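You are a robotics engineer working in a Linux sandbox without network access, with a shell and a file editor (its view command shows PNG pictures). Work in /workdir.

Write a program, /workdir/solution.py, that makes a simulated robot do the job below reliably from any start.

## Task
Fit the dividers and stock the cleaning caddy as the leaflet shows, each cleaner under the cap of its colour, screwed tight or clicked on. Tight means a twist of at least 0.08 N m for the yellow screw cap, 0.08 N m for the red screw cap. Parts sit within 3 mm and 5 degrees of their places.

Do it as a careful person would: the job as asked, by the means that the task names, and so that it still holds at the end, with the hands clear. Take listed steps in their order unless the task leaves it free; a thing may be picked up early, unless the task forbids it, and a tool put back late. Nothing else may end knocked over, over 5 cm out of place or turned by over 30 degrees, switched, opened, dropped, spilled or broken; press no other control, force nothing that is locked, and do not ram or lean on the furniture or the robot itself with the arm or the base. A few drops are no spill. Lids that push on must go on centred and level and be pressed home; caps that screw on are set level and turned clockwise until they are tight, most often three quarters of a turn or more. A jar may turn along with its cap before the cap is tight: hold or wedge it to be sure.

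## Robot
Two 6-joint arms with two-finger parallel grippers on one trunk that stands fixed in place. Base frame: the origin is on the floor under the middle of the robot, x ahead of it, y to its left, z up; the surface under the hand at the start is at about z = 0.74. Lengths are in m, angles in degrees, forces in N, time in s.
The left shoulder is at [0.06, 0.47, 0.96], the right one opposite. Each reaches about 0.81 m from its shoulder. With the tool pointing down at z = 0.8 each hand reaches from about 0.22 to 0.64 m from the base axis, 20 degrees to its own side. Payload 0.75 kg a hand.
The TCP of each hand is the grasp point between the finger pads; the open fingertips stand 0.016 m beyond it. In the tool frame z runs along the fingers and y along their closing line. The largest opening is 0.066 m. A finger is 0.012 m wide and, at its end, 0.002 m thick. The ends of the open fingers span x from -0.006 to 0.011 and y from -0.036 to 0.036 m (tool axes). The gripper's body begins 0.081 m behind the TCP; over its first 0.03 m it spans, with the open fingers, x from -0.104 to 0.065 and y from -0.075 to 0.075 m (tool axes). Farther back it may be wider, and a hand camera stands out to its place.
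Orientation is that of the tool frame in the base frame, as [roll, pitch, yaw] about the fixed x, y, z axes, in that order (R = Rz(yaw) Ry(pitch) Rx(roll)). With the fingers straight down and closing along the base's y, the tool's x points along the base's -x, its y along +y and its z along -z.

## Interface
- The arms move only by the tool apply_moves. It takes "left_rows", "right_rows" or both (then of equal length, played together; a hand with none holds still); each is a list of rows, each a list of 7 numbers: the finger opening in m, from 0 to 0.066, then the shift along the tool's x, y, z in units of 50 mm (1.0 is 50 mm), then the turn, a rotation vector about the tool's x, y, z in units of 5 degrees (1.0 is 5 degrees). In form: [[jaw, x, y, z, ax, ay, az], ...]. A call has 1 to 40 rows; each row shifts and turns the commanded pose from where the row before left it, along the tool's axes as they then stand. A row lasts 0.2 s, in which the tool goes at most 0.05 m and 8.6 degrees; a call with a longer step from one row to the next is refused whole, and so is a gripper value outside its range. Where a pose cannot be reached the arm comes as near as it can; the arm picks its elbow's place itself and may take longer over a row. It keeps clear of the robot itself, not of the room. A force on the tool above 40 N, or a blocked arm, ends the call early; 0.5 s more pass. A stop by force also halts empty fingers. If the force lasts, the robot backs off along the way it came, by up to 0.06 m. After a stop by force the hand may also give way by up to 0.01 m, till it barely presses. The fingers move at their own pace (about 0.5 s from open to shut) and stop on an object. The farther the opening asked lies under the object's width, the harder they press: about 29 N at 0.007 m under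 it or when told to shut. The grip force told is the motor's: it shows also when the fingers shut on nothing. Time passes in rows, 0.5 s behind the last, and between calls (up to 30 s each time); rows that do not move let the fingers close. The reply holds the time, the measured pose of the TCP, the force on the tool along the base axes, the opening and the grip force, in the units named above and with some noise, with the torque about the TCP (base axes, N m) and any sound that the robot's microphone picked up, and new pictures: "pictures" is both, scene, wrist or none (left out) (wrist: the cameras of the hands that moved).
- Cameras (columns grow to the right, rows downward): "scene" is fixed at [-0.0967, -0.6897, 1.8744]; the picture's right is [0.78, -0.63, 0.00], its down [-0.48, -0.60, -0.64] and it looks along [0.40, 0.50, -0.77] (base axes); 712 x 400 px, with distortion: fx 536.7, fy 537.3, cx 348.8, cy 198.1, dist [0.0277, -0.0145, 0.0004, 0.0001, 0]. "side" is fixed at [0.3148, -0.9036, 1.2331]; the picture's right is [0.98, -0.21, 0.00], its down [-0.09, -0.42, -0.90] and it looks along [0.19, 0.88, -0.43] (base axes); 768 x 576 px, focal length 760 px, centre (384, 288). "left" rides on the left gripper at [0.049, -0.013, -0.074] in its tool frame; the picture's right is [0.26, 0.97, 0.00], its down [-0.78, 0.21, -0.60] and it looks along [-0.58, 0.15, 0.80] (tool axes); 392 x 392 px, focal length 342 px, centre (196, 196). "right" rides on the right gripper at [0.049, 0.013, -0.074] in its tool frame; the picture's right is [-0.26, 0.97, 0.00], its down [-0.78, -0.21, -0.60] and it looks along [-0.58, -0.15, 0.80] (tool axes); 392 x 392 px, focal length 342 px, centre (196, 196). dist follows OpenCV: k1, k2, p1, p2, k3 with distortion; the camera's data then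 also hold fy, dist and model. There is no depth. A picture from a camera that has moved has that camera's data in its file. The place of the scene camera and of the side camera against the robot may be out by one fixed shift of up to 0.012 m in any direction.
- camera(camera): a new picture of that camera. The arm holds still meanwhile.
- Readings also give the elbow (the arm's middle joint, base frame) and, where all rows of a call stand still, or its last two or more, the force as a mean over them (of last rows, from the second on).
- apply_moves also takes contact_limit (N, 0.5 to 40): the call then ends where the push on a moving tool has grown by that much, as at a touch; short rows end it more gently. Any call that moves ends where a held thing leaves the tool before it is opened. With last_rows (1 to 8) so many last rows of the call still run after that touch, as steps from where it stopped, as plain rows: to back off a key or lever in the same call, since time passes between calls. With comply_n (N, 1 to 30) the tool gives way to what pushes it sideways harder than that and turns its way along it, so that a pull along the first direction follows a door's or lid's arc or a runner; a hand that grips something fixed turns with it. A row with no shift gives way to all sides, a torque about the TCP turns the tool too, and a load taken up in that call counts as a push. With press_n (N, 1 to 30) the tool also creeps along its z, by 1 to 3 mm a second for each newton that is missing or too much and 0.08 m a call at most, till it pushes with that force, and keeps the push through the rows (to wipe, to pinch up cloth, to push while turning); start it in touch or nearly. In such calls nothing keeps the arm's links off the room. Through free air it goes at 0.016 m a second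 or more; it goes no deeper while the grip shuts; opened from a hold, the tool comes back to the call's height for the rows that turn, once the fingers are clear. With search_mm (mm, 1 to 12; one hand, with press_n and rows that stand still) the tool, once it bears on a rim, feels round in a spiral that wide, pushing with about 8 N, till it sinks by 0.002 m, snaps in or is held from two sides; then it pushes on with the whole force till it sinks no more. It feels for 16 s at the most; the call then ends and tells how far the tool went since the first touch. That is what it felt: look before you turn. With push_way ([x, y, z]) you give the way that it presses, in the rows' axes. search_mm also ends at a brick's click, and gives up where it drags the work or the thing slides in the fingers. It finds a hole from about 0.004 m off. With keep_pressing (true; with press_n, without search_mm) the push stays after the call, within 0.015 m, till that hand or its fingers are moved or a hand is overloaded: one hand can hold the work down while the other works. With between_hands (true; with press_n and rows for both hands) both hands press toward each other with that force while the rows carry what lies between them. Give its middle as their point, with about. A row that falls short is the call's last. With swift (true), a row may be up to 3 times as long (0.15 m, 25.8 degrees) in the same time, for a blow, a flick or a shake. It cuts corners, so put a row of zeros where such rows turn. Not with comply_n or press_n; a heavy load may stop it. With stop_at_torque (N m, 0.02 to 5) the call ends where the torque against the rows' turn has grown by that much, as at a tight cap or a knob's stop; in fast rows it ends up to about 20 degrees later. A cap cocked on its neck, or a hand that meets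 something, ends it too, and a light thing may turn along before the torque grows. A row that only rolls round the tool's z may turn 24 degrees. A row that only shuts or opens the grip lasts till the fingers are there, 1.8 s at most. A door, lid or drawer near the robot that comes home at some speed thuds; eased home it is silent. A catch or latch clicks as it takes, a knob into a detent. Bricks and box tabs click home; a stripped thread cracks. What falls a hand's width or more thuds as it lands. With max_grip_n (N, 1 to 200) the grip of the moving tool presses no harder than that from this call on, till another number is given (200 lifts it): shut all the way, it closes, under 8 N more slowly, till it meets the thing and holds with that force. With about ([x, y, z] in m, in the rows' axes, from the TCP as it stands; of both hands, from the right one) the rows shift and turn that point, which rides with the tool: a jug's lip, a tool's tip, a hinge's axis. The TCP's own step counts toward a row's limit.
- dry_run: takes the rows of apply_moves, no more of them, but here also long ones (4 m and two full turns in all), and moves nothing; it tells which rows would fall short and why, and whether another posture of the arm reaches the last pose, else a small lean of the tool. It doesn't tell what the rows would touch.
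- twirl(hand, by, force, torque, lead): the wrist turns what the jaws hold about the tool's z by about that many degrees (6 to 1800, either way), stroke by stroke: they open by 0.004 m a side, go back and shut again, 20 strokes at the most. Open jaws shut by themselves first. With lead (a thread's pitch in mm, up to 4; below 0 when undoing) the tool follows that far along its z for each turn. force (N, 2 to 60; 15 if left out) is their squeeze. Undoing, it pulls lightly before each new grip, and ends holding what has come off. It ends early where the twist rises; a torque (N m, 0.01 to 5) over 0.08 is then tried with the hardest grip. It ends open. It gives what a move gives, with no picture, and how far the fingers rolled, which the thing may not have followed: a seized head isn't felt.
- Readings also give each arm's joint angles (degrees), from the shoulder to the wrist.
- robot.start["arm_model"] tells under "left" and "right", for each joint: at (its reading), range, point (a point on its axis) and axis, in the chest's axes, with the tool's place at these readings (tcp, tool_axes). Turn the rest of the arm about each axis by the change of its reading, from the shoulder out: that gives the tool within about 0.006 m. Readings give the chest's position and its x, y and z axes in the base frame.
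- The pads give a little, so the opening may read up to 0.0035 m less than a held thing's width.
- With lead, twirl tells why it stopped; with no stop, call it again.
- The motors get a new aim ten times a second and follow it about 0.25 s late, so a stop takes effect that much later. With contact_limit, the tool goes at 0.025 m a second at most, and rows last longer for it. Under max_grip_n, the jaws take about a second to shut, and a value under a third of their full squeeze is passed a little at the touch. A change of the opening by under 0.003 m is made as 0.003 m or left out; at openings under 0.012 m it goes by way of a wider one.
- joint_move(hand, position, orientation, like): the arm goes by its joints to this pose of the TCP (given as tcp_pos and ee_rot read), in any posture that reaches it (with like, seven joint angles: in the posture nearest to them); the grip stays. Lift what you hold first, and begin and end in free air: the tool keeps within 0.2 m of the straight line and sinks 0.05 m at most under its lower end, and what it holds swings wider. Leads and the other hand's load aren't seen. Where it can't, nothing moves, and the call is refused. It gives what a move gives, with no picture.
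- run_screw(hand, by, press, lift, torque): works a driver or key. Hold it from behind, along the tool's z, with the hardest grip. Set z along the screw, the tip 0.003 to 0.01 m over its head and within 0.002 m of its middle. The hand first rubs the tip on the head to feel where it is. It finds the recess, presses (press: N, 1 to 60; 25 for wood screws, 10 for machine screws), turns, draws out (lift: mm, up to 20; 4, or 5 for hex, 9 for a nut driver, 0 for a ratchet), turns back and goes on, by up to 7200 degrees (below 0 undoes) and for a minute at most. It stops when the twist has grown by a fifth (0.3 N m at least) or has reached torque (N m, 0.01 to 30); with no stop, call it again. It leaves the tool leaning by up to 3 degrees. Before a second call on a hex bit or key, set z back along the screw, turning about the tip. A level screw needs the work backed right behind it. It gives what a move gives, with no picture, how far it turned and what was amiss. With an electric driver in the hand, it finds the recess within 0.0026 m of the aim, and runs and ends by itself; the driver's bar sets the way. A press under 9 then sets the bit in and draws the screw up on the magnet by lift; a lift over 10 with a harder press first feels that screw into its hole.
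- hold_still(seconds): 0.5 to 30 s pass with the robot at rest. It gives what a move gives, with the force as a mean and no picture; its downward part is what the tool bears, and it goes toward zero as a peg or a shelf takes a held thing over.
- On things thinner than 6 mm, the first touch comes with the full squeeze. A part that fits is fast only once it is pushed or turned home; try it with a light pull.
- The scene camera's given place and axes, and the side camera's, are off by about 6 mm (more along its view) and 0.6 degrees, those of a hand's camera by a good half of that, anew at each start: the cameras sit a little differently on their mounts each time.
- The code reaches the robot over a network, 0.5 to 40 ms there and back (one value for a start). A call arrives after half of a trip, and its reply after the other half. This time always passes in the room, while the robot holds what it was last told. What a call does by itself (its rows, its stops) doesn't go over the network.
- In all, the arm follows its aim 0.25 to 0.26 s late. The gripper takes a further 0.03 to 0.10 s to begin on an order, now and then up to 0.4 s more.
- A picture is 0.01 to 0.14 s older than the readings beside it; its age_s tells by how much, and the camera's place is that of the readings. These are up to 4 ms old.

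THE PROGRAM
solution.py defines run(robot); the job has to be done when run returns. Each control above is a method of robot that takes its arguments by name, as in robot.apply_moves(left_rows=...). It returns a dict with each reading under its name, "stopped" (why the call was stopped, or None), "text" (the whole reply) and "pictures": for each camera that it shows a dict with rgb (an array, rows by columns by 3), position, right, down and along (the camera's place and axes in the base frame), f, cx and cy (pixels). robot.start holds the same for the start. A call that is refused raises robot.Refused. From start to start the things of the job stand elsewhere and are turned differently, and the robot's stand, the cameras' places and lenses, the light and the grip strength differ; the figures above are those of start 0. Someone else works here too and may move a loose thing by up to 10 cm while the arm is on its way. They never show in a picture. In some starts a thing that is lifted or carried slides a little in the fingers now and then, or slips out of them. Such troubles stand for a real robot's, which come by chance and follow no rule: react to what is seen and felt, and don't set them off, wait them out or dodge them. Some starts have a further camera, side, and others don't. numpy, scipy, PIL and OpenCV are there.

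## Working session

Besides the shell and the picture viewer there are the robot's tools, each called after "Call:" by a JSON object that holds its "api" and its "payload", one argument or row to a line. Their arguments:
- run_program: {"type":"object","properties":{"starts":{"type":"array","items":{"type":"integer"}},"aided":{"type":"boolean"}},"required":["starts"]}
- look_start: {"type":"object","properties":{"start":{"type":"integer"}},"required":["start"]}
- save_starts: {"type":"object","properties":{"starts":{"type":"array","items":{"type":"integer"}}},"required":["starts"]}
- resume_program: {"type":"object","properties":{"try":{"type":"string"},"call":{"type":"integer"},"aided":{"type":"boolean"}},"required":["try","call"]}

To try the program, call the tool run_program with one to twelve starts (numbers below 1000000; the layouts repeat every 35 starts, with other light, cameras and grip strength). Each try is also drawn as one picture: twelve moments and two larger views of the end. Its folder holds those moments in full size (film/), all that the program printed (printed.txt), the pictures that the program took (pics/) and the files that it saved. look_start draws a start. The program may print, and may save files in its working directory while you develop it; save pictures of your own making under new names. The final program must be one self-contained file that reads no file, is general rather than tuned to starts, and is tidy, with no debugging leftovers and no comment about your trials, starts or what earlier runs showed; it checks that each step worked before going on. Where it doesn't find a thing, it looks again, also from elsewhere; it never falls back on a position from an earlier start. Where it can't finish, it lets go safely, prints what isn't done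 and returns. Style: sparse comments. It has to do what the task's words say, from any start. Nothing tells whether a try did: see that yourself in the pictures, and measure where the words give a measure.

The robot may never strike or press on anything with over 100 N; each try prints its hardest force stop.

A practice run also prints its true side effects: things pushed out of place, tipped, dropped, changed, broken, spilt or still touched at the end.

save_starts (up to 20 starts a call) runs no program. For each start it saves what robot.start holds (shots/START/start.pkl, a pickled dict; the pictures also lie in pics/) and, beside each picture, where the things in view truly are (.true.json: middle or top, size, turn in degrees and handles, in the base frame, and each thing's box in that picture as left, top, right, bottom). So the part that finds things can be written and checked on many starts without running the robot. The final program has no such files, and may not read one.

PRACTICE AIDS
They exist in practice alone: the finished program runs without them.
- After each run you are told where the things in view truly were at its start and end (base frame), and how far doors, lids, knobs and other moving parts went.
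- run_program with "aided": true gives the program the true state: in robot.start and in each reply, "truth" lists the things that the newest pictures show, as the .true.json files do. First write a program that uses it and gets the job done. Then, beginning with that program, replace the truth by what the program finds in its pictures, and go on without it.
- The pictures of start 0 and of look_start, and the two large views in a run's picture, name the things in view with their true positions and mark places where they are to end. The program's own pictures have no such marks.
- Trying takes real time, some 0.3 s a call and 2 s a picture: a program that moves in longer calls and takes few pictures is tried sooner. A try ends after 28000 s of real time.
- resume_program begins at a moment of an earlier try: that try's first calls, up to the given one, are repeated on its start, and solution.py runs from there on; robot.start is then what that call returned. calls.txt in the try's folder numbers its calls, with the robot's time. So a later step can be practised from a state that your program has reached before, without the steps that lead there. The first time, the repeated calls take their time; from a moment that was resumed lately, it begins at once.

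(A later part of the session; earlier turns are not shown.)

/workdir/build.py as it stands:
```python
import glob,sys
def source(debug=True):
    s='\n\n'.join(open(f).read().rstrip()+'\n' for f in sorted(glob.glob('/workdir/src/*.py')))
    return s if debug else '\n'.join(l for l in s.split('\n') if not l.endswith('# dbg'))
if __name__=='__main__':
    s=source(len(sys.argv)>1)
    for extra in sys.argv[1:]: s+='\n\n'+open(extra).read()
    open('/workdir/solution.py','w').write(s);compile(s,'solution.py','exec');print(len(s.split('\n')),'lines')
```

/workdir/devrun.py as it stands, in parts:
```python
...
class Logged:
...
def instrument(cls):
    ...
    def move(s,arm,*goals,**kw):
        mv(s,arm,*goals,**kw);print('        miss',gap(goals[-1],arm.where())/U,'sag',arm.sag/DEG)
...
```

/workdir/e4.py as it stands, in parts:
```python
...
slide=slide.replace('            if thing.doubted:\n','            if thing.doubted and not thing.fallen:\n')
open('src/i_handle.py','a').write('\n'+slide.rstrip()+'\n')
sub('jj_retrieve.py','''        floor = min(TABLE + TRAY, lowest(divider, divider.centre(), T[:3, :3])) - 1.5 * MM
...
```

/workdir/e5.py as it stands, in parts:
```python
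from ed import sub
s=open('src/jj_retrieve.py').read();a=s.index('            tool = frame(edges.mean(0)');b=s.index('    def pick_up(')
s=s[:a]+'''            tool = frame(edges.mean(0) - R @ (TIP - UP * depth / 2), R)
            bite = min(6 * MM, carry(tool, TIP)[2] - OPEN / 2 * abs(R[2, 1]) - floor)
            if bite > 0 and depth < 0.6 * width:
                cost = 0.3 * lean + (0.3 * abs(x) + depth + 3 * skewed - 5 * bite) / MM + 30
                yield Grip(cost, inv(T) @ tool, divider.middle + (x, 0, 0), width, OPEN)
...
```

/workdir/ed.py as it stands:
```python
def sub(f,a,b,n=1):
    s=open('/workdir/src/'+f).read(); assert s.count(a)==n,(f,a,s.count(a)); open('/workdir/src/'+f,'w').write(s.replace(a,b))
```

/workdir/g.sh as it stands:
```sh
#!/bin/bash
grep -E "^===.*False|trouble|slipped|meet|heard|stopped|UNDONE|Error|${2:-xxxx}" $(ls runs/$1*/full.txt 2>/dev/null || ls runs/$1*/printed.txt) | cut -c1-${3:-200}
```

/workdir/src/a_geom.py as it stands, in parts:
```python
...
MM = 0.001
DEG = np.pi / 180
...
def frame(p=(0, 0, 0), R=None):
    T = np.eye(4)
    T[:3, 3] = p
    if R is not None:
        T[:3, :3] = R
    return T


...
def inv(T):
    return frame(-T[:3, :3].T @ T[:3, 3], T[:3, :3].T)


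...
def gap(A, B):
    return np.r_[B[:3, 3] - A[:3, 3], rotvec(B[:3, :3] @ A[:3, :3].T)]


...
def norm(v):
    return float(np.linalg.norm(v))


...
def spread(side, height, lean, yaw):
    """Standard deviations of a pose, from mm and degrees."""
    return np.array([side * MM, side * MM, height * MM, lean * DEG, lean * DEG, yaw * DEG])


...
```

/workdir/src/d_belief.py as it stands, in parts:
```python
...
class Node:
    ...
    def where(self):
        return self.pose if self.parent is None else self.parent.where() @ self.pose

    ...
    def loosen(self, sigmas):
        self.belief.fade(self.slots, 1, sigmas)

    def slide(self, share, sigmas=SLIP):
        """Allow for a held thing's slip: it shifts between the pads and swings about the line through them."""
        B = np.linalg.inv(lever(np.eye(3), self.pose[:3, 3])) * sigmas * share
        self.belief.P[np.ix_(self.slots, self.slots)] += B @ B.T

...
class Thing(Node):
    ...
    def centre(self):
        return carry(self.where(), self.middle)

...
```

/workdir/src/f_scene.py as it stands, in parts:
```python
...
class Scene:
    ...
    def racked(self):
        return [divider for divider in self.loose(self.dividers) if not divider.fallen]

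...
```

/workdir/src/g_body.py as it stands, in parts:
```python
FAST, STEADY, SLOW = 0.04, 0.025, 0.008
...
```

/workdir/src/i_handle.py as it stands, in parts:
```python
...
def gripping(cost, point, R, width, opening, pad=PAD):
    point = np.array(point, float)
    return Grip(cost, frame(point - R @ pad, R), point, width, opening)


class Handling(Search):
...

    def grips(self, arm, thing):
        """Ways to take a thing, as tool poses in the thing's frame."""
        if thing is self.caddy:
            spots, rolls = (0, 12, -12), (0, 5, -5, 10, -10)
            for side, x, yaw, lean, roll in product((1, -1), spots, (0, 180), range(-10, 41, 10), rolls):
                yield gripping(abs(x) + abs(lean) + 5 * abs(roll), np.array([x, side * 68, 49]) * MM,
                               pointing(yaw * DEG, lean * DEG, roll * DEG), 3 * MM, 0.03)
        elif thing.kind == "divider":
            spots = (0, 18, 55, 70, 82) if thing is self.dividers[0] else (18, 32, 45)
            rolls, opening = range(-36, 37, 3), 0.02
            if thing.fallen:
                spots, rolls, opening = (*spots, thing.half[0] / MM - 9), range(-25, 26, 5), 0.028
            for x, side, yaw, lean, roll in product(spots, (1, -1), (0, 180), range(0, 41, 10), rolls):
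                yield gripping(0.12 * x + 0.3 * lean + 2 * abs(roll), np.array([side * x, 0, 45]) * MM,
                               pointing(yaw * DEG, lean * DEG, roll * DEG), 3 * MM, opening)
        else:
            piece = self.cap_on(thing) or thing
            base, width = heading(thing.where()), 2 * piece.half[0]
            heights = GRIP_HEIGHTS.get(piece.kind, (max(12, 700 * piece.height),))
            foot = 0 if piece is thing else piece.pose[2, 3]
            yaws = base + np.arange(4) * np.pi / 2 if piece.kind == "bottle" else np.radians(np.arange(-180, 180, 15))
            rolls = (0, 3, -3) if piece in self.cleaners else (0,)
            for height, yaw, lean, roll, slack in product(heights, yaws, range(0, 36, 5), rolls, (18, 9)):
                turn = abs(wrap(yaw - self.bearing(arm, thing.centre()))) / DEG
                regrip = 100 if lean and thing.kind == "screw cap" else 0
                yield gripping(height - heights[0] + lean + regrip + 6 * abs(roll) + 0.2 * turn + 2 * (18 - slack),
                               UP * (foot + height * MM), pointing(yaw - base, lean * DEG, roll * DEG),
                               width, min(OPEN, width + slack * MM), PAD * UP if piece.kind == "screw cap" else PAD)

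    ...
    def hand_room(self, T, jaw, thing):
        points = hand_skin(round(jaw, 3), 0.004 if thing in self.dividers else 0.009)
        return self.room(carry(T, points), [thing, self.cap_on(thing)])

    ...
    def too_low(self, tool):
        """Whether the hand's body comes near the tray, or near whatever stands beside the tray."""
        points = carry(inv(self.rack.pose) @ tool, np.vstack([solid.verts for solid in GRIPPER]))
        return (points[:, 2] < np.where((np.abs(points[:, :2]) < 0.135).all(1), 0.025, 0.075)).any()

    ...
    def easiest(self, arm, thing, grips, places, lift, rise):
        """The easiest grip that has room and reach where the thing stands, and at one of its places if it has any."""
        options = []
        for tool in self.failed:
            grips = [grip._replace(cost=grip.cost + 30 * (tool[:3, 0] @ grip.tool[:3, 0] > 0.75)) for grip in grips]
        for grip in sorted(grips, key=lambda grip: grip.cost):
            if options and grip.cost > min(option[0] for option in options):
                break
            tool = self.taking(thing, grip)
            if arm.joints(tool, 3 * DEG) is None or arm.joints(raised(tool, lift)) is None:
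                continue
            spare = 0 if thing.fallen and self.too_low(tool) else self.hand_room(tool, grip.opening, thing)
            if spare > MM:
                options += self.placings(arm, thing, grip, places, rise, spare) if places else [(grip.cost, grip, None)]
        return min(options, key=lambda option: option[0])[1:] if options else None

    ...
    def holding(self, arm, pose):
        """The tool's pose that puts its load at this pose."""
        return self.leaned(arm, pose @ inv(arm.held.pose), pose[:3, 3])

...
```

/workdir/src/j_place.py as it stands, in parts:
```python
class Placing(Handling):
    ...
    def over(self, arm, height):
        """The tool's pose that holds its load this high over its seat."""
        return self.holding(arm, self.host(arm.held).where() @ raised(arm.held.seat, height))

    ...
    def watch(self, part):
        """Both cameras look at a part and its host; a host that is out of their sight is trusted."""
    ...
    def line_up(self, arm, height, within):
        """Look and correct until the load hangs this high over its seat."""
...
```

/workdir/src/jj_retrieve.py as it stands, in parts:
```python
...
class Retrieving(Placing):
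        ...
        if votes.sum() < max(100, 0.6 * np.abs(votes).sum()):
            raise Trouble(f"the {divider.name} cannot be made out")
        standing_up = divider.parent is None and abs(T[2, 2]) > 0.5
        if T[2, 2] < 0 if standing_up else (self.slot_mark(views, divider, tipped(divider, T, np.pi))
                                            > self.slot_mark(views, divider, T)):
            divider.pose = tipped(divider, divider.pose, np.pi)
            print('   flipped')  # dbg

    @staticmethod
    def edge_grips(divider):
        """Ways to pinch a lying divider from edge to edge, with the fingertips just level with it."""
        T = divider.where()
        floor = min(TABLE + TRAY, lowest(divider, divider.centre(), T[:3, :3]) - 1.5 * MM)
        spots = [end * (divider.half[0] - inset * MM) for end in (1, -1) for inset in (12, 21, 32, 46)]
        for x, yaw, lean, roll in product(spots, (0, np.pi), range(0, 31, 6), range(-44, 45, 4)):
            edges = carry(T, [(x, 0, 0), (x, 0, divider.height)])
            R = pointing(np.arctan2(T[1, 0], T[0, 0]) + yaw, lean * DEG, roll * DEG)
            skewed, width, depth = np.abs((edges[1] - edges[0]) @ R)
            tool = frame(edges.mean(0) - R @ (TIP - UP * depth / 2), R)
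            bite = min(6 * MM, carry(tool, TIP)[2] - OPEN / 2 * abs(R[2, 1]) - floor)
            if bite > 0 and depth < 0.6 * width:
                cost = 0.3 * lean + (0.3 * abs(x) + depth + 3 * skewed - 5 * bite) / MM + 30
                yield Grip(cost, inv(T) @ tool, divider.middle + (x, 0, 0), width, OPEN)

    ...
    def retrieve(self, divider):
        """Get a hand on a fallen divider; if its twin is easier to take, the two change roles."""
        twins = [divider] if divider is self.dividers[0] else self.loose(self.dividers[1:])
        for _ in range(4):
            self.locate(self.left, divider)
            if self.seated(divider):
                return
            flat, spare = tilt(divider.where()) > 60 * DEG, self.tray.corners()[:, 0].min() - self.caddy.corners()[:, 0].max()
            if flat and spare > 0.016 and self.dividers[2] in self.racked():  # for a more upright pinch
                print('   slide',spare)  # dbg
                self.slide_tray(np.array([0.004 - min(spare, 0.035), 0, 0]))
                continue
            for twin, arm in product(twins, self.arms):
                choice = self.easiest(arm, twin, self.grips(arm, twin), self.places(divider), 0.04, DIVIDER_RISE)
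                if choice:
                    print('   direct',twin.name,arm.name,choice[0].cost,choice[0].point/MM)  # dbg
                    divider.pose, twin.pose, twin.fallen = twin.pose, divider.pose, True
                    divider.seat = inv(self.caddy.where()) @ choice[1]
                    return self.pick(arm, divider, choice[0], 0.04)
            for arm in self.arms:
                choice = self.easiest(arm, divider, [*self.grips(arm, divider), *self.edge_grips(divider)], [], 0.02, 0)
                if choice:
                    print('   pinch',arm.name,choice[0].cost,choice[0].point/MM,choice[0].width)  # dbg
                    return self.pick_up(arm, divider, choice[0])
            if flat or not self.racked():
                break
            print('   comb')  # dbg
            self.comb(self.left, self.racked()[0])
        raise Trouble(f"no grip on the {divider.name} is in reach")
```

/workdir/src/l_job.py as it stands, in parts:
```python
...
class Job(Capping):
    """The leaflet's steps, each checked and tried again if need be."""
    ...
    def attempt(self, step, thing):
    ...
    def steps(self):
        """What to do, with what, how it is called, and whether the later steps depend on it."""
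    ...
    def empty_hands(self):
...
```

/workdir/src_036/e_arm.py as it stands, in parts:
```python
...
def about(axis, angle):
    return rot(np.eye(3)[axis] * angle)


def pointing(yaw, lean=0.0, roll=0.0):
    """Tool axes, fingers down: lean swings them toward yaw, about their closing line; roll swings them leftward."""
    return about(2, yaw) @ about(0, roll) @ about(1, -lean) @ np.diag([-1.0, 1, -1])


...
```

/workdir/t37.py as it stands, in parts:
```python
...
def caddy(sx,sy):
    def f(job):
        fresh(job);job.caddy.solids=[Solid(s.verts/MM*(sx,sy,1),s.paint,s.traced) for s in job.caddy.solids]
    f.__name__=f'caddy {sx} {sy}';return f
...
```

View /workdir/v/m.png

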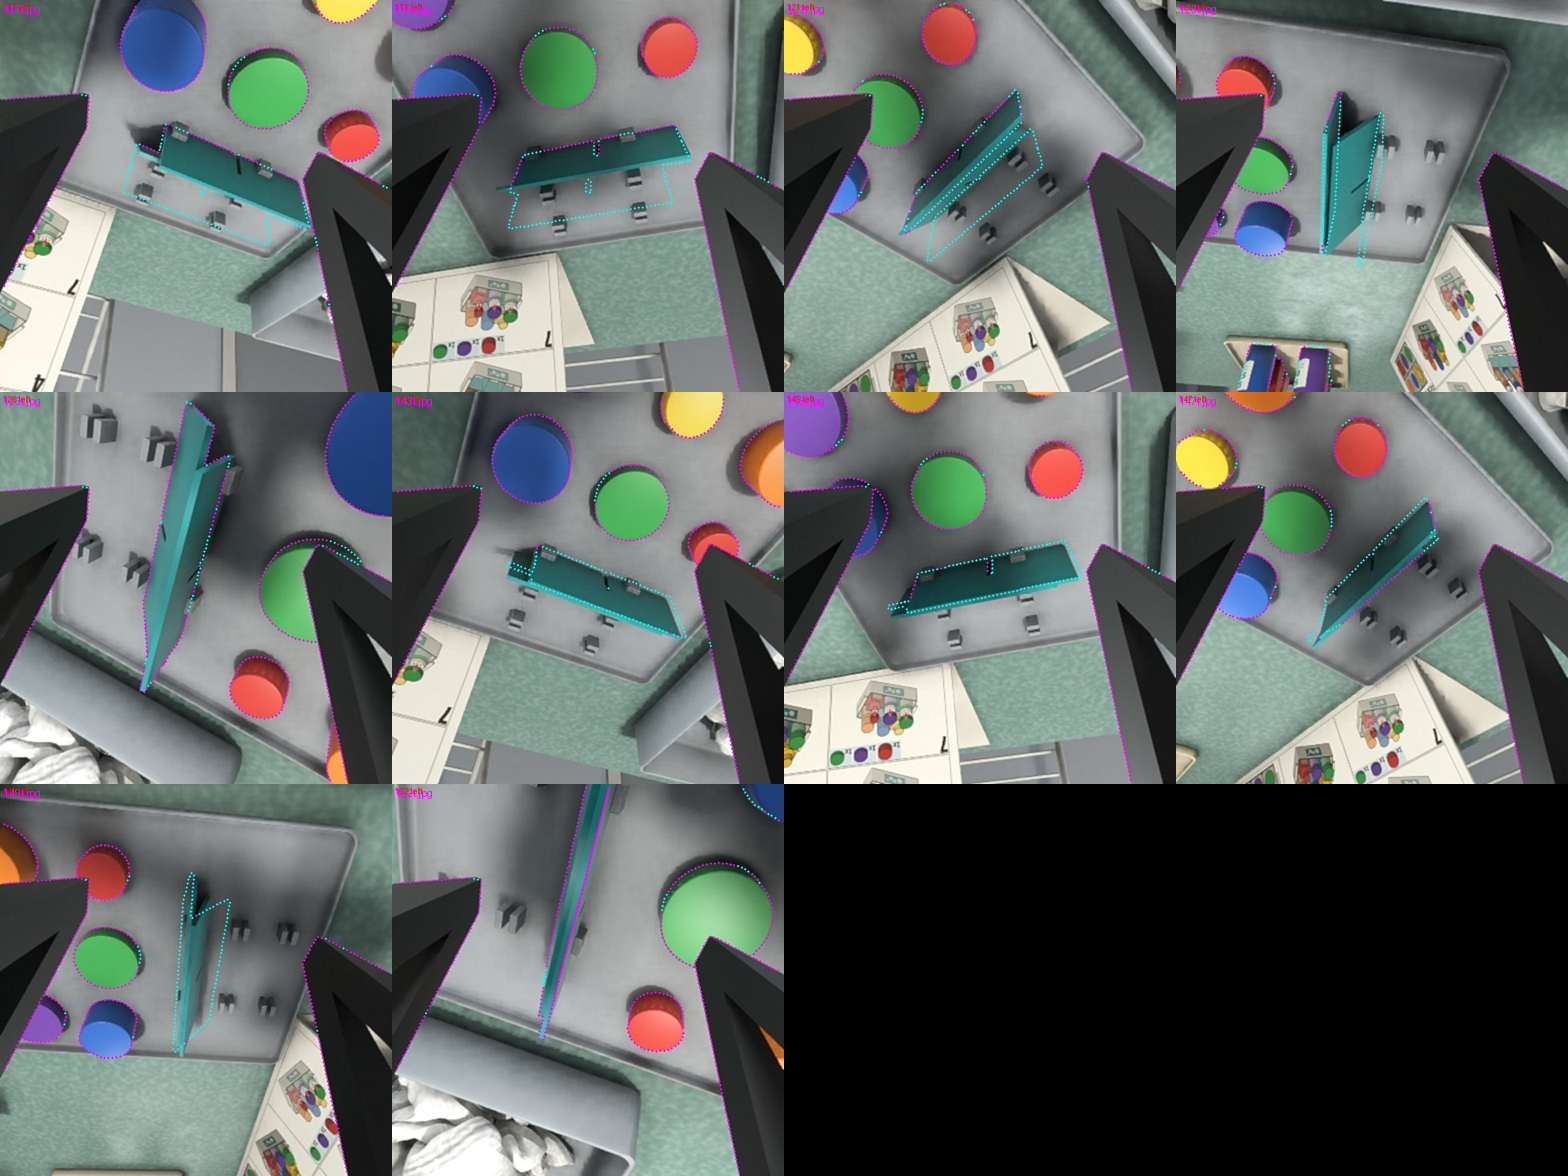

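```bash
cd /workdir; cat > e6.py <<'E'
from ed import sub
sub('i_handle.py','''            spare = 0 if thing.fallen and self.too_low(tool) else self.hand_room(tool, grip.opening, thing)
            if spare > MM:
''','''            openings = np.linspace(grip.opening, grip.width, 3 if thing in self.dividers else 1)
            spare = min(self.hand_room(tool, opening, thing) for opening in openings)
            if spare > MM and not (thing.fallen and self.too_low(tool)):
''')
sub('i_handle.py','''            spots = (0, 18, 55, 70, 82) if thing is self.dividers[0] else (18, 32, 45)
            rolls, opening = range(-36, 37, 3), 0.02
            if thing.fallen:
                spots, rolls, opening = (*spots, thing.half[0] / MM - 9), range(-25, 26, 5), 0.028
            for x, side, yaw, lean, roll in product(spots, (1, -1), (0, 180), range(0, 41, 10), rolls):
                yield gripping(0.12 * x + 0.3 * lean + 2 * abs(roll), np.array([side * x, 0, 45]) * MM,
                               pointing(yaw * DEG, lean * DEG, roll * DEG), 3 * MM, opening)
''','''            yield from self.top_grips(thing, (0, 18, 55, 70, 82) if thing is self.dividers[0] else (18, 32, 45))
''')
sub('i_handle.py','''    def grips(self, arm, thing):''','''    @staticmethod
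    def top_grips(divider, spots):
        rolls, opening = (range(-25, 26, 5), 0.028) if divider.fallen else (range(-36, 37, 3), 0.02)
        for x, side, yaw, lean, roll in product(spots, (1, -1), (0, 180), range(0, 41, 10), rolls):
            yield gripping(0.12 * x + 0.3 * lean + 2 * abs(roll), np.array([side * x, 0, 45]) * MM,
                           pointing(yaw * DEG, lean * DEG, roll * DEG), 3 * MM, opening)

    def grips(self, arm, thing):''')
sub('jj_retrieve.py','''        spots = [end * (divider.half[0] - inset * MM) for end in (1, -1) for inset in (12, 21, 32, 46)]
''','''        spots = [end * x for end in (1, -1) for x in np.arange(divider.half[0] - 0.012, 0.04, -0.009)]
''')
sub('jj_retrieve.py','''            for arm in self.arms:
                choice = self.easiest(arm, divider, [*self.grips(arm, divider), *self.edge_grips(divider)], [], 0.02, 0)
''','''            pinches = [*self.top_grips(divider, divider.half[0] / MM - np.array([9, 20])), *self.edge_grips(divider)]
            for arm in self.arms:
                choice = self.easiest(arm, divider, pinches, [], 0.02, 0)
''')
sub('jj_retrieve.py','''            if flat and spare > 0.016 and self.dividers[2] in self.racked():  # for a more upright pinch''',
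'''            far = norm((divider.centre() - self.left.shoulder)[:2]) > 0.61
            if flat and far and spare > 0.016 and self.dividers[2] in self.racked():  # for a more upright pinch''')
E
python3 e6.py; cat > x7.py <<'E'
# statistics of the lead-in
_out=sys.stdout
WAYS={'old':[(72, -3.5, 6), (58, -3.5, 6), (58, 2, 6), (47, 2.5, 3),(42,0,0)],
      'new':[(72, -3.5, 6), (58, -3.5, 6), (58, 4, 6), (47, 4.5, 3),(42,3,0)]}
_lead=Job.lead_in
RES=[]
def lead_in(s,d):
    arm=d.parent;end=np.sign(inv(d.pose)[0,3]) or 1
    for k in range(12 if not hasattr(d,'done') else 0):
        name=('old','new')[k%2];seat=s.caddy.where()@d.seat
        goals=[s.holding(arm,seat@frame((end*a,0,h),about(1,end*dip/d.half[0]))) for h,a,dip in MM*np.array(WAYS[name])]
        s.move(arm,*goals,pace=0.004,free=False);s.caddy.loosen(spread(2,0,0,.7));d.slide(.25);s.watch(d)
        off=s.off(d,d.seat);ok=not(off[2]>0.052 or norm(off[3:5])>3.5*DEG);RES.append((d.name,name,ok))
        print('LEAD',d.name,name,ok,gap(np.eye(4),inv(seat)@d.where())/U*(end,1,1,1,end,end),'caddy',(inv(seat)@s.caddy.where()@d.seat)[:2,3]/MM*(end,1))
        s.move(arm,s.over(arm,0.086),pace=SLOW,free=False);s.caddy.loosen(spread(2,0,0,.7));s.move(arm,s.over(arm,0.072),pace=SLOW);s.line_up(arm,0.072,1.8*MM)
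    d.done=1
    return _lead(s,d)
Job.lead_in=lead_in
SAVE=False
def run(robot):
    sys.stdout=open('full.txt','w');instrument(Job);job=Job(Logged(robot))
    try:
        for step,thing,_,_ in list(job.steps())[:5]:
            if not job.attempt(step,thing): job.empty_hands();break
    finally:
        sys.stdout.close();sys.stdout=_out
        for d in job.dividers: print(d.name,{n:''.join('.X'[not ok] for a,b,ok in RES if a==d.name and b==n) for n in WAYS})
        for l in open('full.txt'):
            if l.startswith('trouble'): print(l.strip()[:70])
E
python3 build.py devrun.py x7.py
```

```text
2571 lines
```

Call:
{"api": "run_program", "payload": {
  "starts": [3038,2001],
  "aided": true
}}

```text
start 3038: the program ran to its end; ended at 471 s after 421 calls; force stops 0; side effects: none; picture: runs/042_start3038/film.png
truly, at the start (base frame, m): cleaning caddy middle [0.555, -0.136, 0.771], turned 171.0 degrees; long divider middle [0.668, 0.17, 0.772], turned -90.0 degrees; short divider middle [0.628, 0.17, 0.772], turned -90.0 degrees; short divider middle [0.588, 0.17, 0.772], turned -90.0 degrees; yellow bottle middle [0.492, -0.455, 0.8], turned -90.0 degrees; blue can middle [0.492, -0.295, 0.807], turned -90.0 degrees; orange can middle [0.588, -0.375, 0.807], turned -90.0 degrees; green shaker middle [0.588, -0.455, 0.792], turned -90.0 degrees; purple shaker middle [0.588, -0.295, 0.792], turned -90.0 degrees; red bottle middle [0.492, -0.375, 0.8], turned -90.0 degrees; yellow screw cap middle [0.446, 0.161, 0.753], turned -63.0 degrees; blue spray cap middle [0.526, 0.092, 0.76], turned -90.0 degrees; orange spray cap middle [0.433, 0.337, 0.756], turned -58.0 degrees; green shaker lid middle [0.526, 0.17, 0.751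], turned -90.0 degrees; purple shaker lid middle [0.448, 0.092, 0.751], turned -90.0 degrees; red screw cap middle [0.526, 0.248, 0.753], turned -90.0 degrees
truly, at the end (base frame, m): cleaning caddy middle [0.321, 0.064, 0.771], turned -87.0 degrees; long divider middle [0.32, 0.064, 0.772], turned -87.0 degrees; short divider middle [0.321, 0.03, 0.772], turned -177.0 degrees; short divider middle [0.318, 0.098, 0.772], turned -177.0 degrees; yellow bottle middle [0.492, -0.455, 0.8], turned -90.0 degrees; blue can middle [0.492, -0.295, 0.807], turned -90.0 degrees; orange can middle [0.588, -0.375, 0.807], turned -90.0 degrees; green shaker middle [0.588, -0.455, 0.792], turned -90.0 degrees; purple shaker middle [0.588, -0.295, 0.792], turned -90.0 degrees; red bottle middle [0.492, -0.375, 0.8], turned -90.0 degrees; yellow screw cap middle [0.436, 0.159, 0.753], turned -61.0 degrees; blue spray cap middle [0.517, 0.09, 0.76], turned -87.0 degrees; orange spray cap middle [0.433, 0.337, 0.756], turned -58.0 degrees; green shaker lid middle [0.515, 0.171, 0.751], turned -88.0 degrees; purple shaker lid middle [0.44, 0.09, 0.751], turned -88.0 degrees; red screw cap middle [0.513, 0.249, 0.753], turned -88.0 degrees
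long divider {'old': '......', 'new': '..X...'}
short divider 1 {'old': '......', 'new': '......'}
short divider 2 {'old': '......', 'new': '......'}

start 2001: the program ran to its end; ended at 596 s after 541 calls; force stops 0; side effects: none; picture: runs/042_start2001/film.png
truly, at the start (base frame, m): cleaning caddy middle [0.505, -0.151, 0.771], turned -94.0 degrees; long divider middle [0.668, 0.12, 0.772], turned -90.0 degrees; short divider middle [0.628, 0.12, 0.772], turned -90.0 degrees; short divider middle [0.588, 0.12, 0.772], turned -90.0 degrees; yellow bottle middle [0.48, -0.504, 0.8], turned -89.0 degrees; blue can middle [0.477, -0.344, 0.807], turned -89.0 degrees; orange can middle [0.574, -0.422, 0.807], turned -89.0 degrees; green shaker middle [0.576, -0.502, 0.792], turned -89.0 degrees; purple shaker middle [0.573, -0.342, 0.792], turned -89.0 degrees; red bottle middle [0.478, -0.424, 0.8], turned -89.0 degrees; yellow screw cap middle [0.448, 0.12, 0.753], turned -90.0 degrees; blue spray cap middle [0.526, 0.042, 0.76], turned -90.0 degrees; orange spray cap middle [0.448, 0.198, 0.76], turned -90.0 degrees; green shaker lid middle [0.526, 0.12, 0.751], turned -90.0 degrees; purple shaker lid middle [0.448, 0.042, 0.751], turned -90.0 degrees; red screw cap middle [0.526, 0.198, 0.753], turned -90.0 degrees
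truly, at the end (base frame, m): cleaning caddy middle [0.329, 0.062, 0.771], turned -89.0 degrees; long divider middle [0.329, 0.063, 0.772], turned -89.0 degrees; short divider middle [0.33, 0.028, 0.772], turned -179.0 degrees; short divider middle [0.328, 0.097, 0.772], turned -179.0 degrees; yellow bottle middle [0.48, -0.504, 0.8], turned -89.0 degrees; blue can middle [0.477, -0.344, 0.807], turned -89.0 degrees; orange can middle [0.574, -0.422, 0.807], turned -89.0 degrees; green shaker middle [0.576, -0.502, 0.792], turned -89.0 degrees; purple shaker middle [0.573, -0.342, 0.792], turned -89.0 degrees; red bottle middle [0.478, -0.424, 0.8], turned -89.0 degrees; yellow screw cap middle [0.446, 0.12, 0.753], turned -89.0 degrees; blue spray cap middle [0.52, 0.044, 0.76], turned -88.0 degrees; orange spray cap middle [0.445, 0.198, 0.76], turned -89.0 degrees; green shaker lid middle [0.52, 0.122, 0.751], turned -89.0 degrees; purple shaker lid middle [0.448, 0.042, 0.751], turned -89.0 degrees; red screw cap middle [0.518, 0.2, 0.753], turned -89.0 degrees
long divider {'old': '......', 'new': 'X.....'}
short divider 1 {'old': '..........', 'new': '.......X..'}
short divider 2 {'old': '......', 'new': '......'}
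trouble: the long divider does not go down
trouble: the short divider 1 does not come over its place
```

```bash
cd /workdir; for r in 3038 2001; do grep -B7 "^LEAD" runs/042_start$r/full.txt | grep -E "^LEAD|^   off" | sed 's/  */ /g; s/divider //' | awk '/^ off/{o=$0;next}{print $0, "| before", o}' | cut -c6-170 | grep -E "long|False"; done
```

```text
long old True [ 0.56 0.18 42.58 0.05 0.28 -0.15] caddy [ 1.85 -0.31] | before  off [ -0.78 1.11 -2.93 0.42 0.33 0.44]
long new True [ 1.81 -0.60 43.39 -0.02 0.09 -0.18] caddy [ 2.18 -0.40] | before  off [ -1.09 -0.56 -0.49 -0.05 0.17 -0.16]
long old True [ -0.90 -0.52 42.81 -0.21 0.38 -0.21] caddy [ 0.96 -0.69] | before  off [ -0.17 -2.15 2.06 -0.19 0.20 -0.10]
long new True [ 1.61 -0.58 43.42 -0.01 0.12 -0.07] caddy [ 1.75 -0.64] | before  off [ -1.39 1.02 -1.48 0.21 -0.12 -0.14]
long old True [ -2.06 -1.15 43.27 -0.28 0.36 -0.32] caddy [ 0.04 -0.74] | before  off [ -0.05 -1.13 0.18 -0.08 -0.02 0.39]
long new False [ -0.40 -2.73 50.46 -0.15 4.01 0.43] caddy [ 1.72 -1.36] | before  off [ -1.26 0.24 -1.81 -0.05 0.18 0.21]
long old True [ -1.64 -0.00 44.23 0.24 0.27 -0.09] caddy [ 0.26 -0.20] | before  off [ 0.72 0.02 -0.92 -0.01 -0.14 0.29]
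long new True [ 2.54 -0.37 43.92 -0.06 0.38 -0.08] caddy [ 2.32 -0.53] | before  off [ -1.18 0.31 -0.59 0.30 0.23 -0.29]
long old True [ -0.27 -0.78 41.57 0.12 0.22 -0.24] caddy [ 0.69 -0.84] | before  off [ 0.17 0.47 -2.03 0.01 0.36 0.36]
long new True [ 2.09 0.03 41.63 -0.18 0.37 -0.21] caddy [ 2.65 -0.20] | before  off [ 0.40 1.51 -2.89 0.15 0.20 -0.03]
long old True [ -2.16 -1.61 42.96 -0.15 0.35 -0.22] caddy [ -0.42 -1.13] | before  off [ -1.00 -0.02 -1.49 0.42 -0.10 -0.03]
long new True [ 1.12 -0.46 42.61 -0.10 0.35 -0.26] caddy [ 1.10 -0.35] | before  off [ -1.21 1.25 -1.12 0.13 0.14 0.43]
long old True [ -0.19 -2.57 42.28 -0.68 0.33 -0.35] caddy [ -0.28 -1.41] | before  off [ 0.23 1.26 -0.79 -0.02 -0.18 -0.03]
long new False [ -2.19 -4.16 49.53 -0.30 4.72 0.48] caddy [ 0.41 -1.37] | before  off [ 0.53 1.65 0.87 -0.23 -0.90 0.19]
long old True [ -0.62 -1.17 42.99 0.25 0.05 -0.15] caddy [ 0.53 -0.75] | before  off [ -1.17 0.80 -0.96 -0.25 0.61 0.20]
long new True [ 1.65 -1.22 42.82 0.01 -0.00 -0.01] caddy [ 2.13 -0.38] | before  off [ -0.69 -0.70 1.58 -0.23 0.25 -0.12]
long old True [ 0.43 -0.82 42.70 0.18 -0.09 -0.03] caddy [ 0.82 -0.60] | before  off [ -0.09 0.21 -1.02 -0.21 0.21 0.16]
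long new True [ 1.93 -0.10 43.14 0.22 0.38 -0.13] caddy [ 2.23 -0.26] | before  off [ 0.61 -0.76 0.78 -0.14 -0.08 0.23]
long old True [ -1.07 -0.52 42.88 -0.09 0.19 -0.20] caddy [ 0.20 -0.49] | before  off [ -1.56 0.54 0.01 -0.15 0.08 -0.23]
long new True [ 2.21 -0.12 42.76 0.35 -0.12 -0.10] caddy [ 1.81 -0.08] | before  off [ -0.62 0.59 -0.73 -0.05 -0.14 -0.09]
long old True [ -0.88 -0.08 43.20 0.33 0.29 -0.00] caddy [ 0.19 -0.32] | before  off [ -0.01 -0.35 -0.24 0.12 0.05 0.32]
long new True [ 0.68 -0.55 43.72 0.23 0.25 -0.03] caddy [ 1.01 -0.32] | before  off [ -0.70 0.61 -1.68 -0.13 0.22 -0.37]
long old True [ -0.60 -0.52 43.84 0.15 0.21 -0.13] caddy [ 0.38 -0.73] | before  off [ 0.16 -0.26 1.38 -0.03 -0.08 0.11]
long new True [ 1.54 -0.84 43.08 0.35 0.05 0.24] caddy [ 1.61 -0.26] | before  off [ -0.44 -0.55 0.44 -0.33 0.03 -0.49]
short 1 new False [ 5.18 -2.24 56.03 -0.72 -1.86 0.43] caddy [ 0.10 -0.05] | before  off [ -1.08 0.29 -3.29 0.43 0.28 -0.04]
```

```bash
cd /workdir; python3 build.py devrun.py x6.py
```

```text
2582 lines
```

Call:
{"api": "run_program", "payload": {
  "starts": [4004,4005,4006,4007],
  "aided": true
}}

```text
start 4004: the program ran to its end; ended at 418 s after 274 calls; force stops 0; side effects: none; picture: runs/043_start4004/film.png
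truly, at the start (base frame, m): cleaning caddy middle [0.472, -0.09, 0.771], turned -167.0 degrees; long divider middle [0.668, 0.17, 0.772], turned -90.0 degrees; short divider middle [0.628, 0.17, 0.772], turned -90.0 degrees; short divider middle [0.588, 0.17, 0.772], turned -90.0 degrees; yellow bottle middle [0.482, -0.456, 0.8], turned -87.0 degrees; blue can middle [0.474, -0.297, 0.807], turned -87.0 degrees; orange can middle [0.574, -0.371, 0.807], turned -87.0 degrees; green shaker middle [0.578, -0.451, 0.792], turned -87.0 degrees; purple shaker middle [0.569, -0.291, 0.792], turned -87.0 degrees; red bottle middle [0.478, -0.376, 0.8], turned -87.0 degrees; yellow screw cap middle [0.448, 0.17, 0.753], turned -90.0 degrees; blue spray cap middle [0.526, 0.092, 0.76], turned -90.0 degrees; orange spray cap middle [0.448, 0.248, 0.76], turned -90.0 degrees; green shaker lid middle [0.526, 0.17, 0.751], turned -90.0 degrees; purple shaker lid middle [0.448, 0.092, 0.751], turned -90.0 degrees; red screw cap middle [0.526, 0.248, 0.753], turned -90.0 degrees
truly, at the end (base frame, m): cleaning caddy middle [0.3, 0.028, 0.771], turned -91.0 degrees; long divider middle [0.3, 0.028, 0.772], turned 89.0 degrees; short divider middle [0.299, -0.006, 0.772], turned 179.0 degrees; short divider middle [0.301, 0.062, 0.772], turned -1.0 degrees; yellow bottle middle [0.482, -0.456, 0.8], turned -87.0 degrees; blue can middle [0.474, -0.297, 0.807], turned -87.0 degrees; orange can middle [0.574, -0.371, 0.807], turned -87.0 degrees; green shaker middle [0.578, -0.451, 0.792], turned -87.0 degrees; purple shaker middle [0.569, -0.291, 0.792], turned -87.0 degrees; red bottle middle [0.478, -0.376, 0.8], turned -87.0 degrees; yellow screw cap middle [0.453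, 0.168, 0.753], turned -89.0 degrees; blue spray cap middle [0.529, 0.091, 0.76], turned -89.0 degrees; orange spray cap middle [0.453, 0.245, 0.76], turned -89.0 degrees; green shaker lid middle [0.532, 0.168, 0.751], turned -89.0 degrees; purple shaker lid middle [0.453, 0.09, 0.751], turned -90.0 degrees; red screw cap middle [0.529, 0.247, 0.753], turned -89.0 degrees
=== long divider True call 120
=== short divider 1 True call 185
=== short divider 2 True call 269
trouble: TEST drop now
pinch left 44.02848261664011 [-61.80   0.00  27.95] 0.0509225457221034
meeting 0.0 18.078928633274938 [ 82.00   0.00  45.00] [ 55.47  40.14  
trouble: TEST drop now
direct short divider 1 left 8.399999999999999 [ 45.00   0.00  45.00]
trouble: TEST drop now
pinch left 13.965160470122758 [-44.40   0.00  27.95] 0.055897512340807
meeting 45.0 42.8392010237961 [ 45.00   0.00  45.00] [ 46.64  28.05  7

start 4005: the program ran to its end; ended at 348 s after 240 calls; force stops 0; side effects: none; picture: runs/043_start4005/film.png
truly, at the start (base frame, m): cleaning caddy middle [0.454, -0.174, 0.771], turned -19.0 degrees; long divider middle [0.668, 0.12, 0.772], turned -90.0 degrees; short divider middle [0.628, 0.12, 0.772], turned -90.0 degrees; short divider middle [0.588, 0.12, 0.772], turned -90.0 degrees; yellow bottle middle [0.492, -0.505, 0.8], turned -90.0 degrees; blue can middle [0.492, -0.345, 0.807], turned -90.0 degrees; orange can middle [0.588, -0.425, 0.807], turned -90.0 degrees; green shaker middle [0.588, -0.505, 0.792], turned -90.0 degrees; purple shaker middle [0.588, -0.345, 0.792], turned -90.0 degrees; red bottle middle [0.492, -0.425, 0.8], turned -90.0 degrees; yellow screw cap middle [0.457, 0.134, 0.753], turned 105.0 degrees; blue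 spray cap middle [0.526, 0.042, 0.76], turned -90.0 degrees; orange spray cap middle [0.464, 0.278, 0.756], turned 134.0 degrees; green shaker lid middle [0.526, 0.12, 0.751], turned -90.0 degrees; purple shaker lid middle [0.448, 0.042, 0.751], turned -90.0 degrees; red screw cap middle [0.526, 0.198, 0.753], turned -90.0 degrees
truly, at the end (base frame, m): cleaning caddy middle [0.292, 0.029, 0.771], turned -90.0 degrees; long divider middle [0.414, -0.035, 0.779], turned -79.0 degrees; short divider middle [0.604, 0.125, 0.772], turned -87.0 degrees; short divider middle [0.564, 0.121, 0.772], turned -87.0 degrees; yellow bottle middle [0.492, -0.505, 0.8], turned -90.0 degrees; blue can middle [0.492, -0.345, 0.807], turned -90.0 degrees; orange can middle [0.588, -0.425, 0.807], turned -90.0 degrees; green shaker middle [0.588, -0.505, 0.792], turned -90.0 degrees; purple shaker middle [0.588, -0.345, 0.792], turned -90.0 degrees; red bottle middle [0.492, -0.425, 0.8], turned -90.0 degrees; yellow screw cap middle [0.434, 0.13, 0.753], turned 108.0 degrees; blue spray cap middle [0.506, 0.042, 0.76], turned -87.0 degrees; orange spray cap middle [0.464, 0.278, 0.756], turned 134.0 degrees; green shaker lid middle [0.503, 0.12, 0.751], turned -87.0 degrees; purple shaker lid middle [0.432, 0.038, 0.751], turned -87.0 degrees; red screw cap middle [0.499, 0.198, 0.753], turned -87.0 degrees
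=== long divider False call 225
trouble: TEST drop lift
pinch left 51.016 [ 91.80   0.00  45.00] 0.003
trouble: the hands cannot pass the long divider
trouble: the hands cannot pass the long divider
trouble: the hands cannot pass the long divider
trouble: the hands cannot pass the long divider
trouble: the hands cannot pass the long divider
trouble: the hands cannot pass the long divider
trouble: the hands cannot pass the long divider
trouble: the hands cannot pass the long divider

start 4006: the program ran to its end; ended at 443 s after 325 calls; force stops 0; side effects: none; picture: runs/043_start4006/film.png
truly, at the start (base frame, m): cleaning caddy middle [0.52, -0.143, 0.771], turned -175.0 degrees; long divider middle [0.668, 0.17, 0.772], turned -90.0 degrees; short divider middle [0.628, 0.17, 0.772], turned -90.0 degrees; short divider middle [0.588, 0.17, 0.772], turned -90.0 degrees; yellow bottle middle [0.492, -0.455, 0.8], turned -90.0 degrees; blue can middle [0.492, -0.295, 0.807], turned -90.0 degrees; orange can middle [0.588, -0.375, 0.807], turned -90.0 degrees; green shaker middle [0.588, -0.455, 0.792], turned -90.0 degrees; purple shaker middle [0.588, -0.295, 0.792], turned -90.0 degrees; red bottle middle [0.492, -0.375, 0.8], turned -90.0 degrees; yellow screw cap middle [0.439, 0.185, 0.753], turned -148.0 degrees; blue spray cap middle [0.526, 0.092, 0.76], turned -90.0 degrees; orange spray cap middle [0.448, 0.248, 0.76], turned -90.0 degrees; green shaker lid middle [0.526, 0.17, 0.751], turned -90.0 degrees; purple shaker lid middle [0.448, 0.092, 0.751], turned -90.0 degrees; red screw cap middle [0.526, 0.248, 0.753], turned -90.0 degrees
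truly, at the end (base frame, m): cleaning caddy middle [0.259, 0.032, 0.771], turned -99.0 degrees; long divider middle [0.259, 0.032, 0.772], turned -99.0 degrees; short divider middle [0.254, -0.001, 0.772], turned 171.0 degrees; short divider middle [0.264, 0.066, 0.772], turned 171.0 degrees; yellow bottle middle [0.492, -0.455, 0.8], turned -90.0 degrees; blue can middle [0.492, -0.295, 0.807], turned -90.0 degrees; orange can middle [0.588, -0.375, 0.807], turned -90.0 degrees; green shaker middle [0.588, -0.455, 0.792], turned -90.0 degrees; purple shaker middle [0.588, -0.295, 0.792], turned -90.0 degrees; red bottle middle [0.492, -0.375, 0.8], turned -90.0 degrees; yellow screw cap middle [0.449, 0.165, 0.753], turned -143.0 degrees; blue spray cap middle [0.539, 0.078, 0.76], turned -84.0 degrees; orange spray cap middle [0.455, 0.228, 0.76], turned -86.0 degrees; green shaker lid middle [0.524, 0.156, 0.751], turned -84.0 degrees; purple shaker lid middle [0.465, 0.075, 0.751], turned -83.0 degrees; red screw cap middle [0.531, 0.235, 0.753], turned -86.0 degrees
=== long divider True call 114
=== short divider 1 True call 212
=== short divider 2 True call 320
trouble: stopped on the way: stopped in row 9 (right hand): the held t
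trouble: TEST drop lift
trouble: the long divider does not go down
trouble: TEST drop lift
trouble: the caddy is not seen where it should be
trouble: the short divider 1 does not go down
trouble: TEST drop lift
pinch left 42.78153676070793 [ 44.40   0.00  27.95] 0.0554492255067135
trouble: stopped on the way: stopped in row 11 (left hand): the held t
pinch left 18.732662627093703 [ 44.40   0.00  27.95] 0.055891774901351
meeting 45.0 41.3938974644144 [-18.00   0.00  45.00] [ 43.39  34.44  5

start 4007: the program ran to its end; ended at 342 s after 244 calls; force stops 0; side effects: none; picture: runs/043_start4007/film.png
truly, at the start (base frame, m): cleaning caddy middle [0.467, -0.075, 0.771], turned -172.0 degrees; long divider middle [0.668, 0.17, 0.772], turned -90.0 degrees; short divider middle [0.628, 0.17, 0.772], turned -90.0 degrees; short divider middle [0.588, 0.17, 0.772], turned -90.0 degrees; yellow bottle middle [0.492, -0.455, 0.8], turned -90.0 degrees; blue can middle [0.492, -0.295, 0.807], turned -90.0 degrees; orange can middle [0.588, -0.375, 0.807], turned -90.0 degrees; green shaker middle [0.588, -0.455, 0.792], turned -90.0 degrees; purple shaker middle [0.588, -0.295, 0.792], turned -90.0 degrees; red bottle middle [0.492, -0.375, 0.8], turned -90.0 degrees; yellow screw cap middle [0.448, 0.17, 0.753], turned -90.0 degrees; blue spray cap middle [0.526, 0.092, 0.76], turned -90.0 degrees; orange spray cap middle [0.464, 0.324, 0.756], turned -11.0 degrees; green shaker lid middle [0.526, 0.17, 0.751], turned -90.0 degrees; purple shaker lid middle [0.448, 0.092, 0.751], turned -90.0 degrees; red screw cap middle [0.526, 0.248, 0.753], turned -90.0 degrees
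truly, at the end (base frame, m): cleaning caddy middle [0.293, 0.032, 0.771], turned -90.0 degrees; long divider middle [0.293, 0.032, 0.772], turned 90.0 degrees; short divider middle [0.294, 0.067, 0.772], turned -180.0 degrees; short divider middle [0.293, -0.002, 0.772], turned -180.0 degrees; yellow bottle middle [0.492, -0.455, 0.8], turned -90.0 degrees; blue can middle [0.492, -0.295, 0.807], turned -90.0 degrees; orange can middle [0.588, -0.375, 0.807], turned -90.0 degrees; green shaker middle [0.588, -0.455, 0.792], turned -90.0 degrees; purple shaker middle [0.588, -0.295, 0.792], turned -90.0 degrees; red bottle middle [0.492, -0.375, 0.8], turned -90.0 degrees; yellow screw cap middle [0.422, 0.165, 0.753], turned -87.0 degrees; blue spray cap middle [0.501, 0.092, 0.76], turned -87.0 degrees; orange spray cap middle [0.464, 0.324, 0.756], turned -11.0 degrees; green shaker lid middle [0.498, 0.17, 0.751], turned -87.0 degrees; purple shaker lid middle [0.426, 0.087, 0.751], turned -87.0 degrees; red screw cap middle [0.494, 0.247, 0.753], turned -87.0 degrees
=== long divider True call 106
=== short divider 1 True call 165
=== short divider 2 True call 239
trouble: TEST drop lift
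trouble: stopped on the way: stopped in row 3 (left hand): the held th
direct long divider left 9.84 [ 82.00   0.00  45.00]
trouble: TEST drop now
direct short divider 2 left 3.84 [ 32.00   0.00  45.00]
pinch left 22.656702691364625 [ 44.40   0.00  27.95] 0.055863570118529
trouble: TEST drop now
meeting 45.0 41.07166371881853 [-32.00   0.00  45.00] [ 39.00  48.12
```

```bash
cd /workdir; ./g.sh 043_start4006 "located|   off|END|direct|pinch|TRUE short|refit" 130 | sed 's/  */ /g' | sed -n 16,62p; ./g.sh 043_start4005 "located|TRUE long|checkpoint" 130 | sed 's/  */ /g' | head -14
```

```text
trouble: TEST drop lift
 TRUE short divider [0.625, 0.146, 0.782] yaw=-88.0 tilt=9 foot_top_z=[0.746, 0.818]
 TRUE short divider [0.594, 0.164, 0.772] yaw=-86.0 tilt=0 foot_top_z=[0.744, 0.8]
 refit short divider 1 0.06 -> 0.96 [ 15.44 -28.66 11.86 -1.36 -3.63 -5.71]
trouble: the caddy is not seen where it should be
 TRUE short divider [0.28, -0.009, 0.832] yaw=180.0 tilt=7 foot_top_z=[0.796, 0.868]
 TRUE short divider [0.594, 0.164, 0.772] yaw=-86.0 tilt=0 foot_top_z=[0.744, 0.8]
 off [ -2.41 1.30 10.49 -2.81 -1.47 0.22]
 off [ 0.42 0.89 -3.74 -3.49 -1.44 0.01]
 off [ 0.00 1.27 2.51 -3.54 -1.33 -0.02]
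 off [ -0.38 1.05 1.59 -3.42 -1.36 -0.10]
 refit short divider 1 0.15 -> 0.98 [ 12.41 9.50 -10.13 3.40 5.82 10.74]
 off [ -8.32 2.93 58.43 -0.99 11.77 -0.14]
trouble: the short divider 1 does not go down
 TRUE short divider [0.252, -0.002, 0.829] yaw=171.0 tilt=12 foot_top_z=[0.789, 0.87]
 TRUE short divider [0.594, 0.164, 0.772] yaw=-86.0 tilt=0 foot_top_z=[0.744, 0.8]
 off [ -2.78 -1.58 15.42 0.21 -0.70 -0.13]
 off [ 0.28 0.77 -2.30 -0.11 0.03 0.19]
 off [ -0.86 -0.22 40.47 -0.14 0.51 -0.34]
 off [ 0.24 -0.60 18.15 0.56 0.62 -0.17]
 off [ -1.94 0.11 3.27 -0.11 0.16 -0.18]
 END off [ -0.21 -1.15 0.37 -0.14 -0.09 -0.26]
trouble: TEST drop lift
 TRUE short divider [0.254, -0.002, 0.772] yaw=171.0 tilt=0 foot_top_z=[0.744, 0.8]
 TRUE short divider [0.573, 0.163, 0.757] yaw=-85.0 tilt=66 foot_top_z=[0.744, 0.769]
the short divider 2 slipped out
 located [570.55 165.20 757.89] up [ 0.92 0.07 0.40] along [ -0.07 1.00 0.00] 6360 6116.927 6257.493
 TRUE short divider [0.254, -0.002, 0.772] yaw=171.0 tilt=0 foot_top_z=[0.744, 0.8]
 TRUE short divider [0.573, 0.163, 0.757] yaw=-85.0 tilt=66 foot_top_z=[0.744, 0.769]
 pinch left 42.78153676070793 [ 44.40 0.00 27.95] 0.05544922550671353
[250] 330s 12 l [0.4409, 0.0239, 0.9341] w0.0 g18.0 F[3.5, -5.0, 1.2] stopped in row 11 (left hand): the held thing left the tool
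trouble: stopped on the way: stopped in row 11 (left hand): the held thing left the tool; the commanded pose is now the measured o
 TRUE short divider [0.254, -0.002, 0.772] yaw=171.0 tilt=0 foot_top_z=[0.744, 0.8]
 TRUE short divider [0.451, -0.028, 0.749] yaw=-105.0 tilt=88 foot_top_z=[0.74, 0.759]
the short divider 2 slipped out
 located [446.83 -26.61 749.09] up [ -0.97 0.25 0.02] along [ 0.25 0.96 0.11] 3004 1792.1818 1860.9297
 TRUE short divider [0.254, -0.002, 0.772] yaw=171.0 tilt=0 foot_top_z=[0.744, 0.8]
 TRUE short divider [0.451, -0.028, 0.749] yaw=-105.0 tilt=88 foot_top_z=[0.74, 0.759]
 pinch left 18.732662627093703 [ 44.40 0.00 27.95] 0.055891774901351506
 located [419.34 -31.40 930.26] up [ -0.85 0.49 -0.19] along [ 0.42 0.85 0.33] 4047 3628.539 3825.129
 TRUE short divider [0.254, -0.002, 0.772] yaw=171.0 tilt=0 foot_top_z=[0.744, 0.8]
 TRUE short divider [0.424, -0.033, 0.932] yaw=-116.0 tilt=103 foot_top_z=[0.903, 0.96]
 meeting 45.0 41.3938974644144 [-18.00 0.00 45.00] [ 43.39 34.44 59.73 43.82 84.72 -0.34] [ 55.22 6.59 102.03 -6.21 
 off [ -1.25 -0.34 5.38 0.56 5.13 0.39]
 off [ 1.06 -1.28 -2.99 -0.40 -0.15 -0.11]
 off [ -0.26 0.96 42.37 -0.09 0.26 0.12]
 off [ 0.80 0.62 21.65 -0.28 -0.38 -0.24]
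trouble: TEST drop lift
 TRUE long divider [0.649, 0.127, 0.763] yaw=-87.0 tilt=58 foot_top_z=[0.747, 0.779]
the long divider slipped out
=== checkpoint 069 call 69
 located [658.72 129.75 763.70] up [ -0.88 -0.05 0.48] along [ -0.06 1.00 -0.00] 2414 2310.785 2356.0771
 TRUE long divider [0.649, 0.127, 0.763] yaw=-87.0 tilt=58 foot_top_z=[0.747, 0.779]
=== checkpoint 078 call 78
=== checkpoint 086 call 86
 located [419.85 -30.82 933.04] up [ 0.01 -0.00 1.00] along [ -0.17 0.99 0.00] 4552 3393.8418 3703.898
 TRUE long divider [0.41, -0.032, 0.932] yaw=-80.0 tilt=0 foot_top_z=[0.904, 0.96]
=== checkpoint 095 call 95
trouble: the hands cannot pass the long divider
 TRUE long divider [0.41, -0.032, 0.932] yaw=-80.0 tilt=0 foot_top_z=[0.904, 0.96]
=== checkpoint 105 call 105
```

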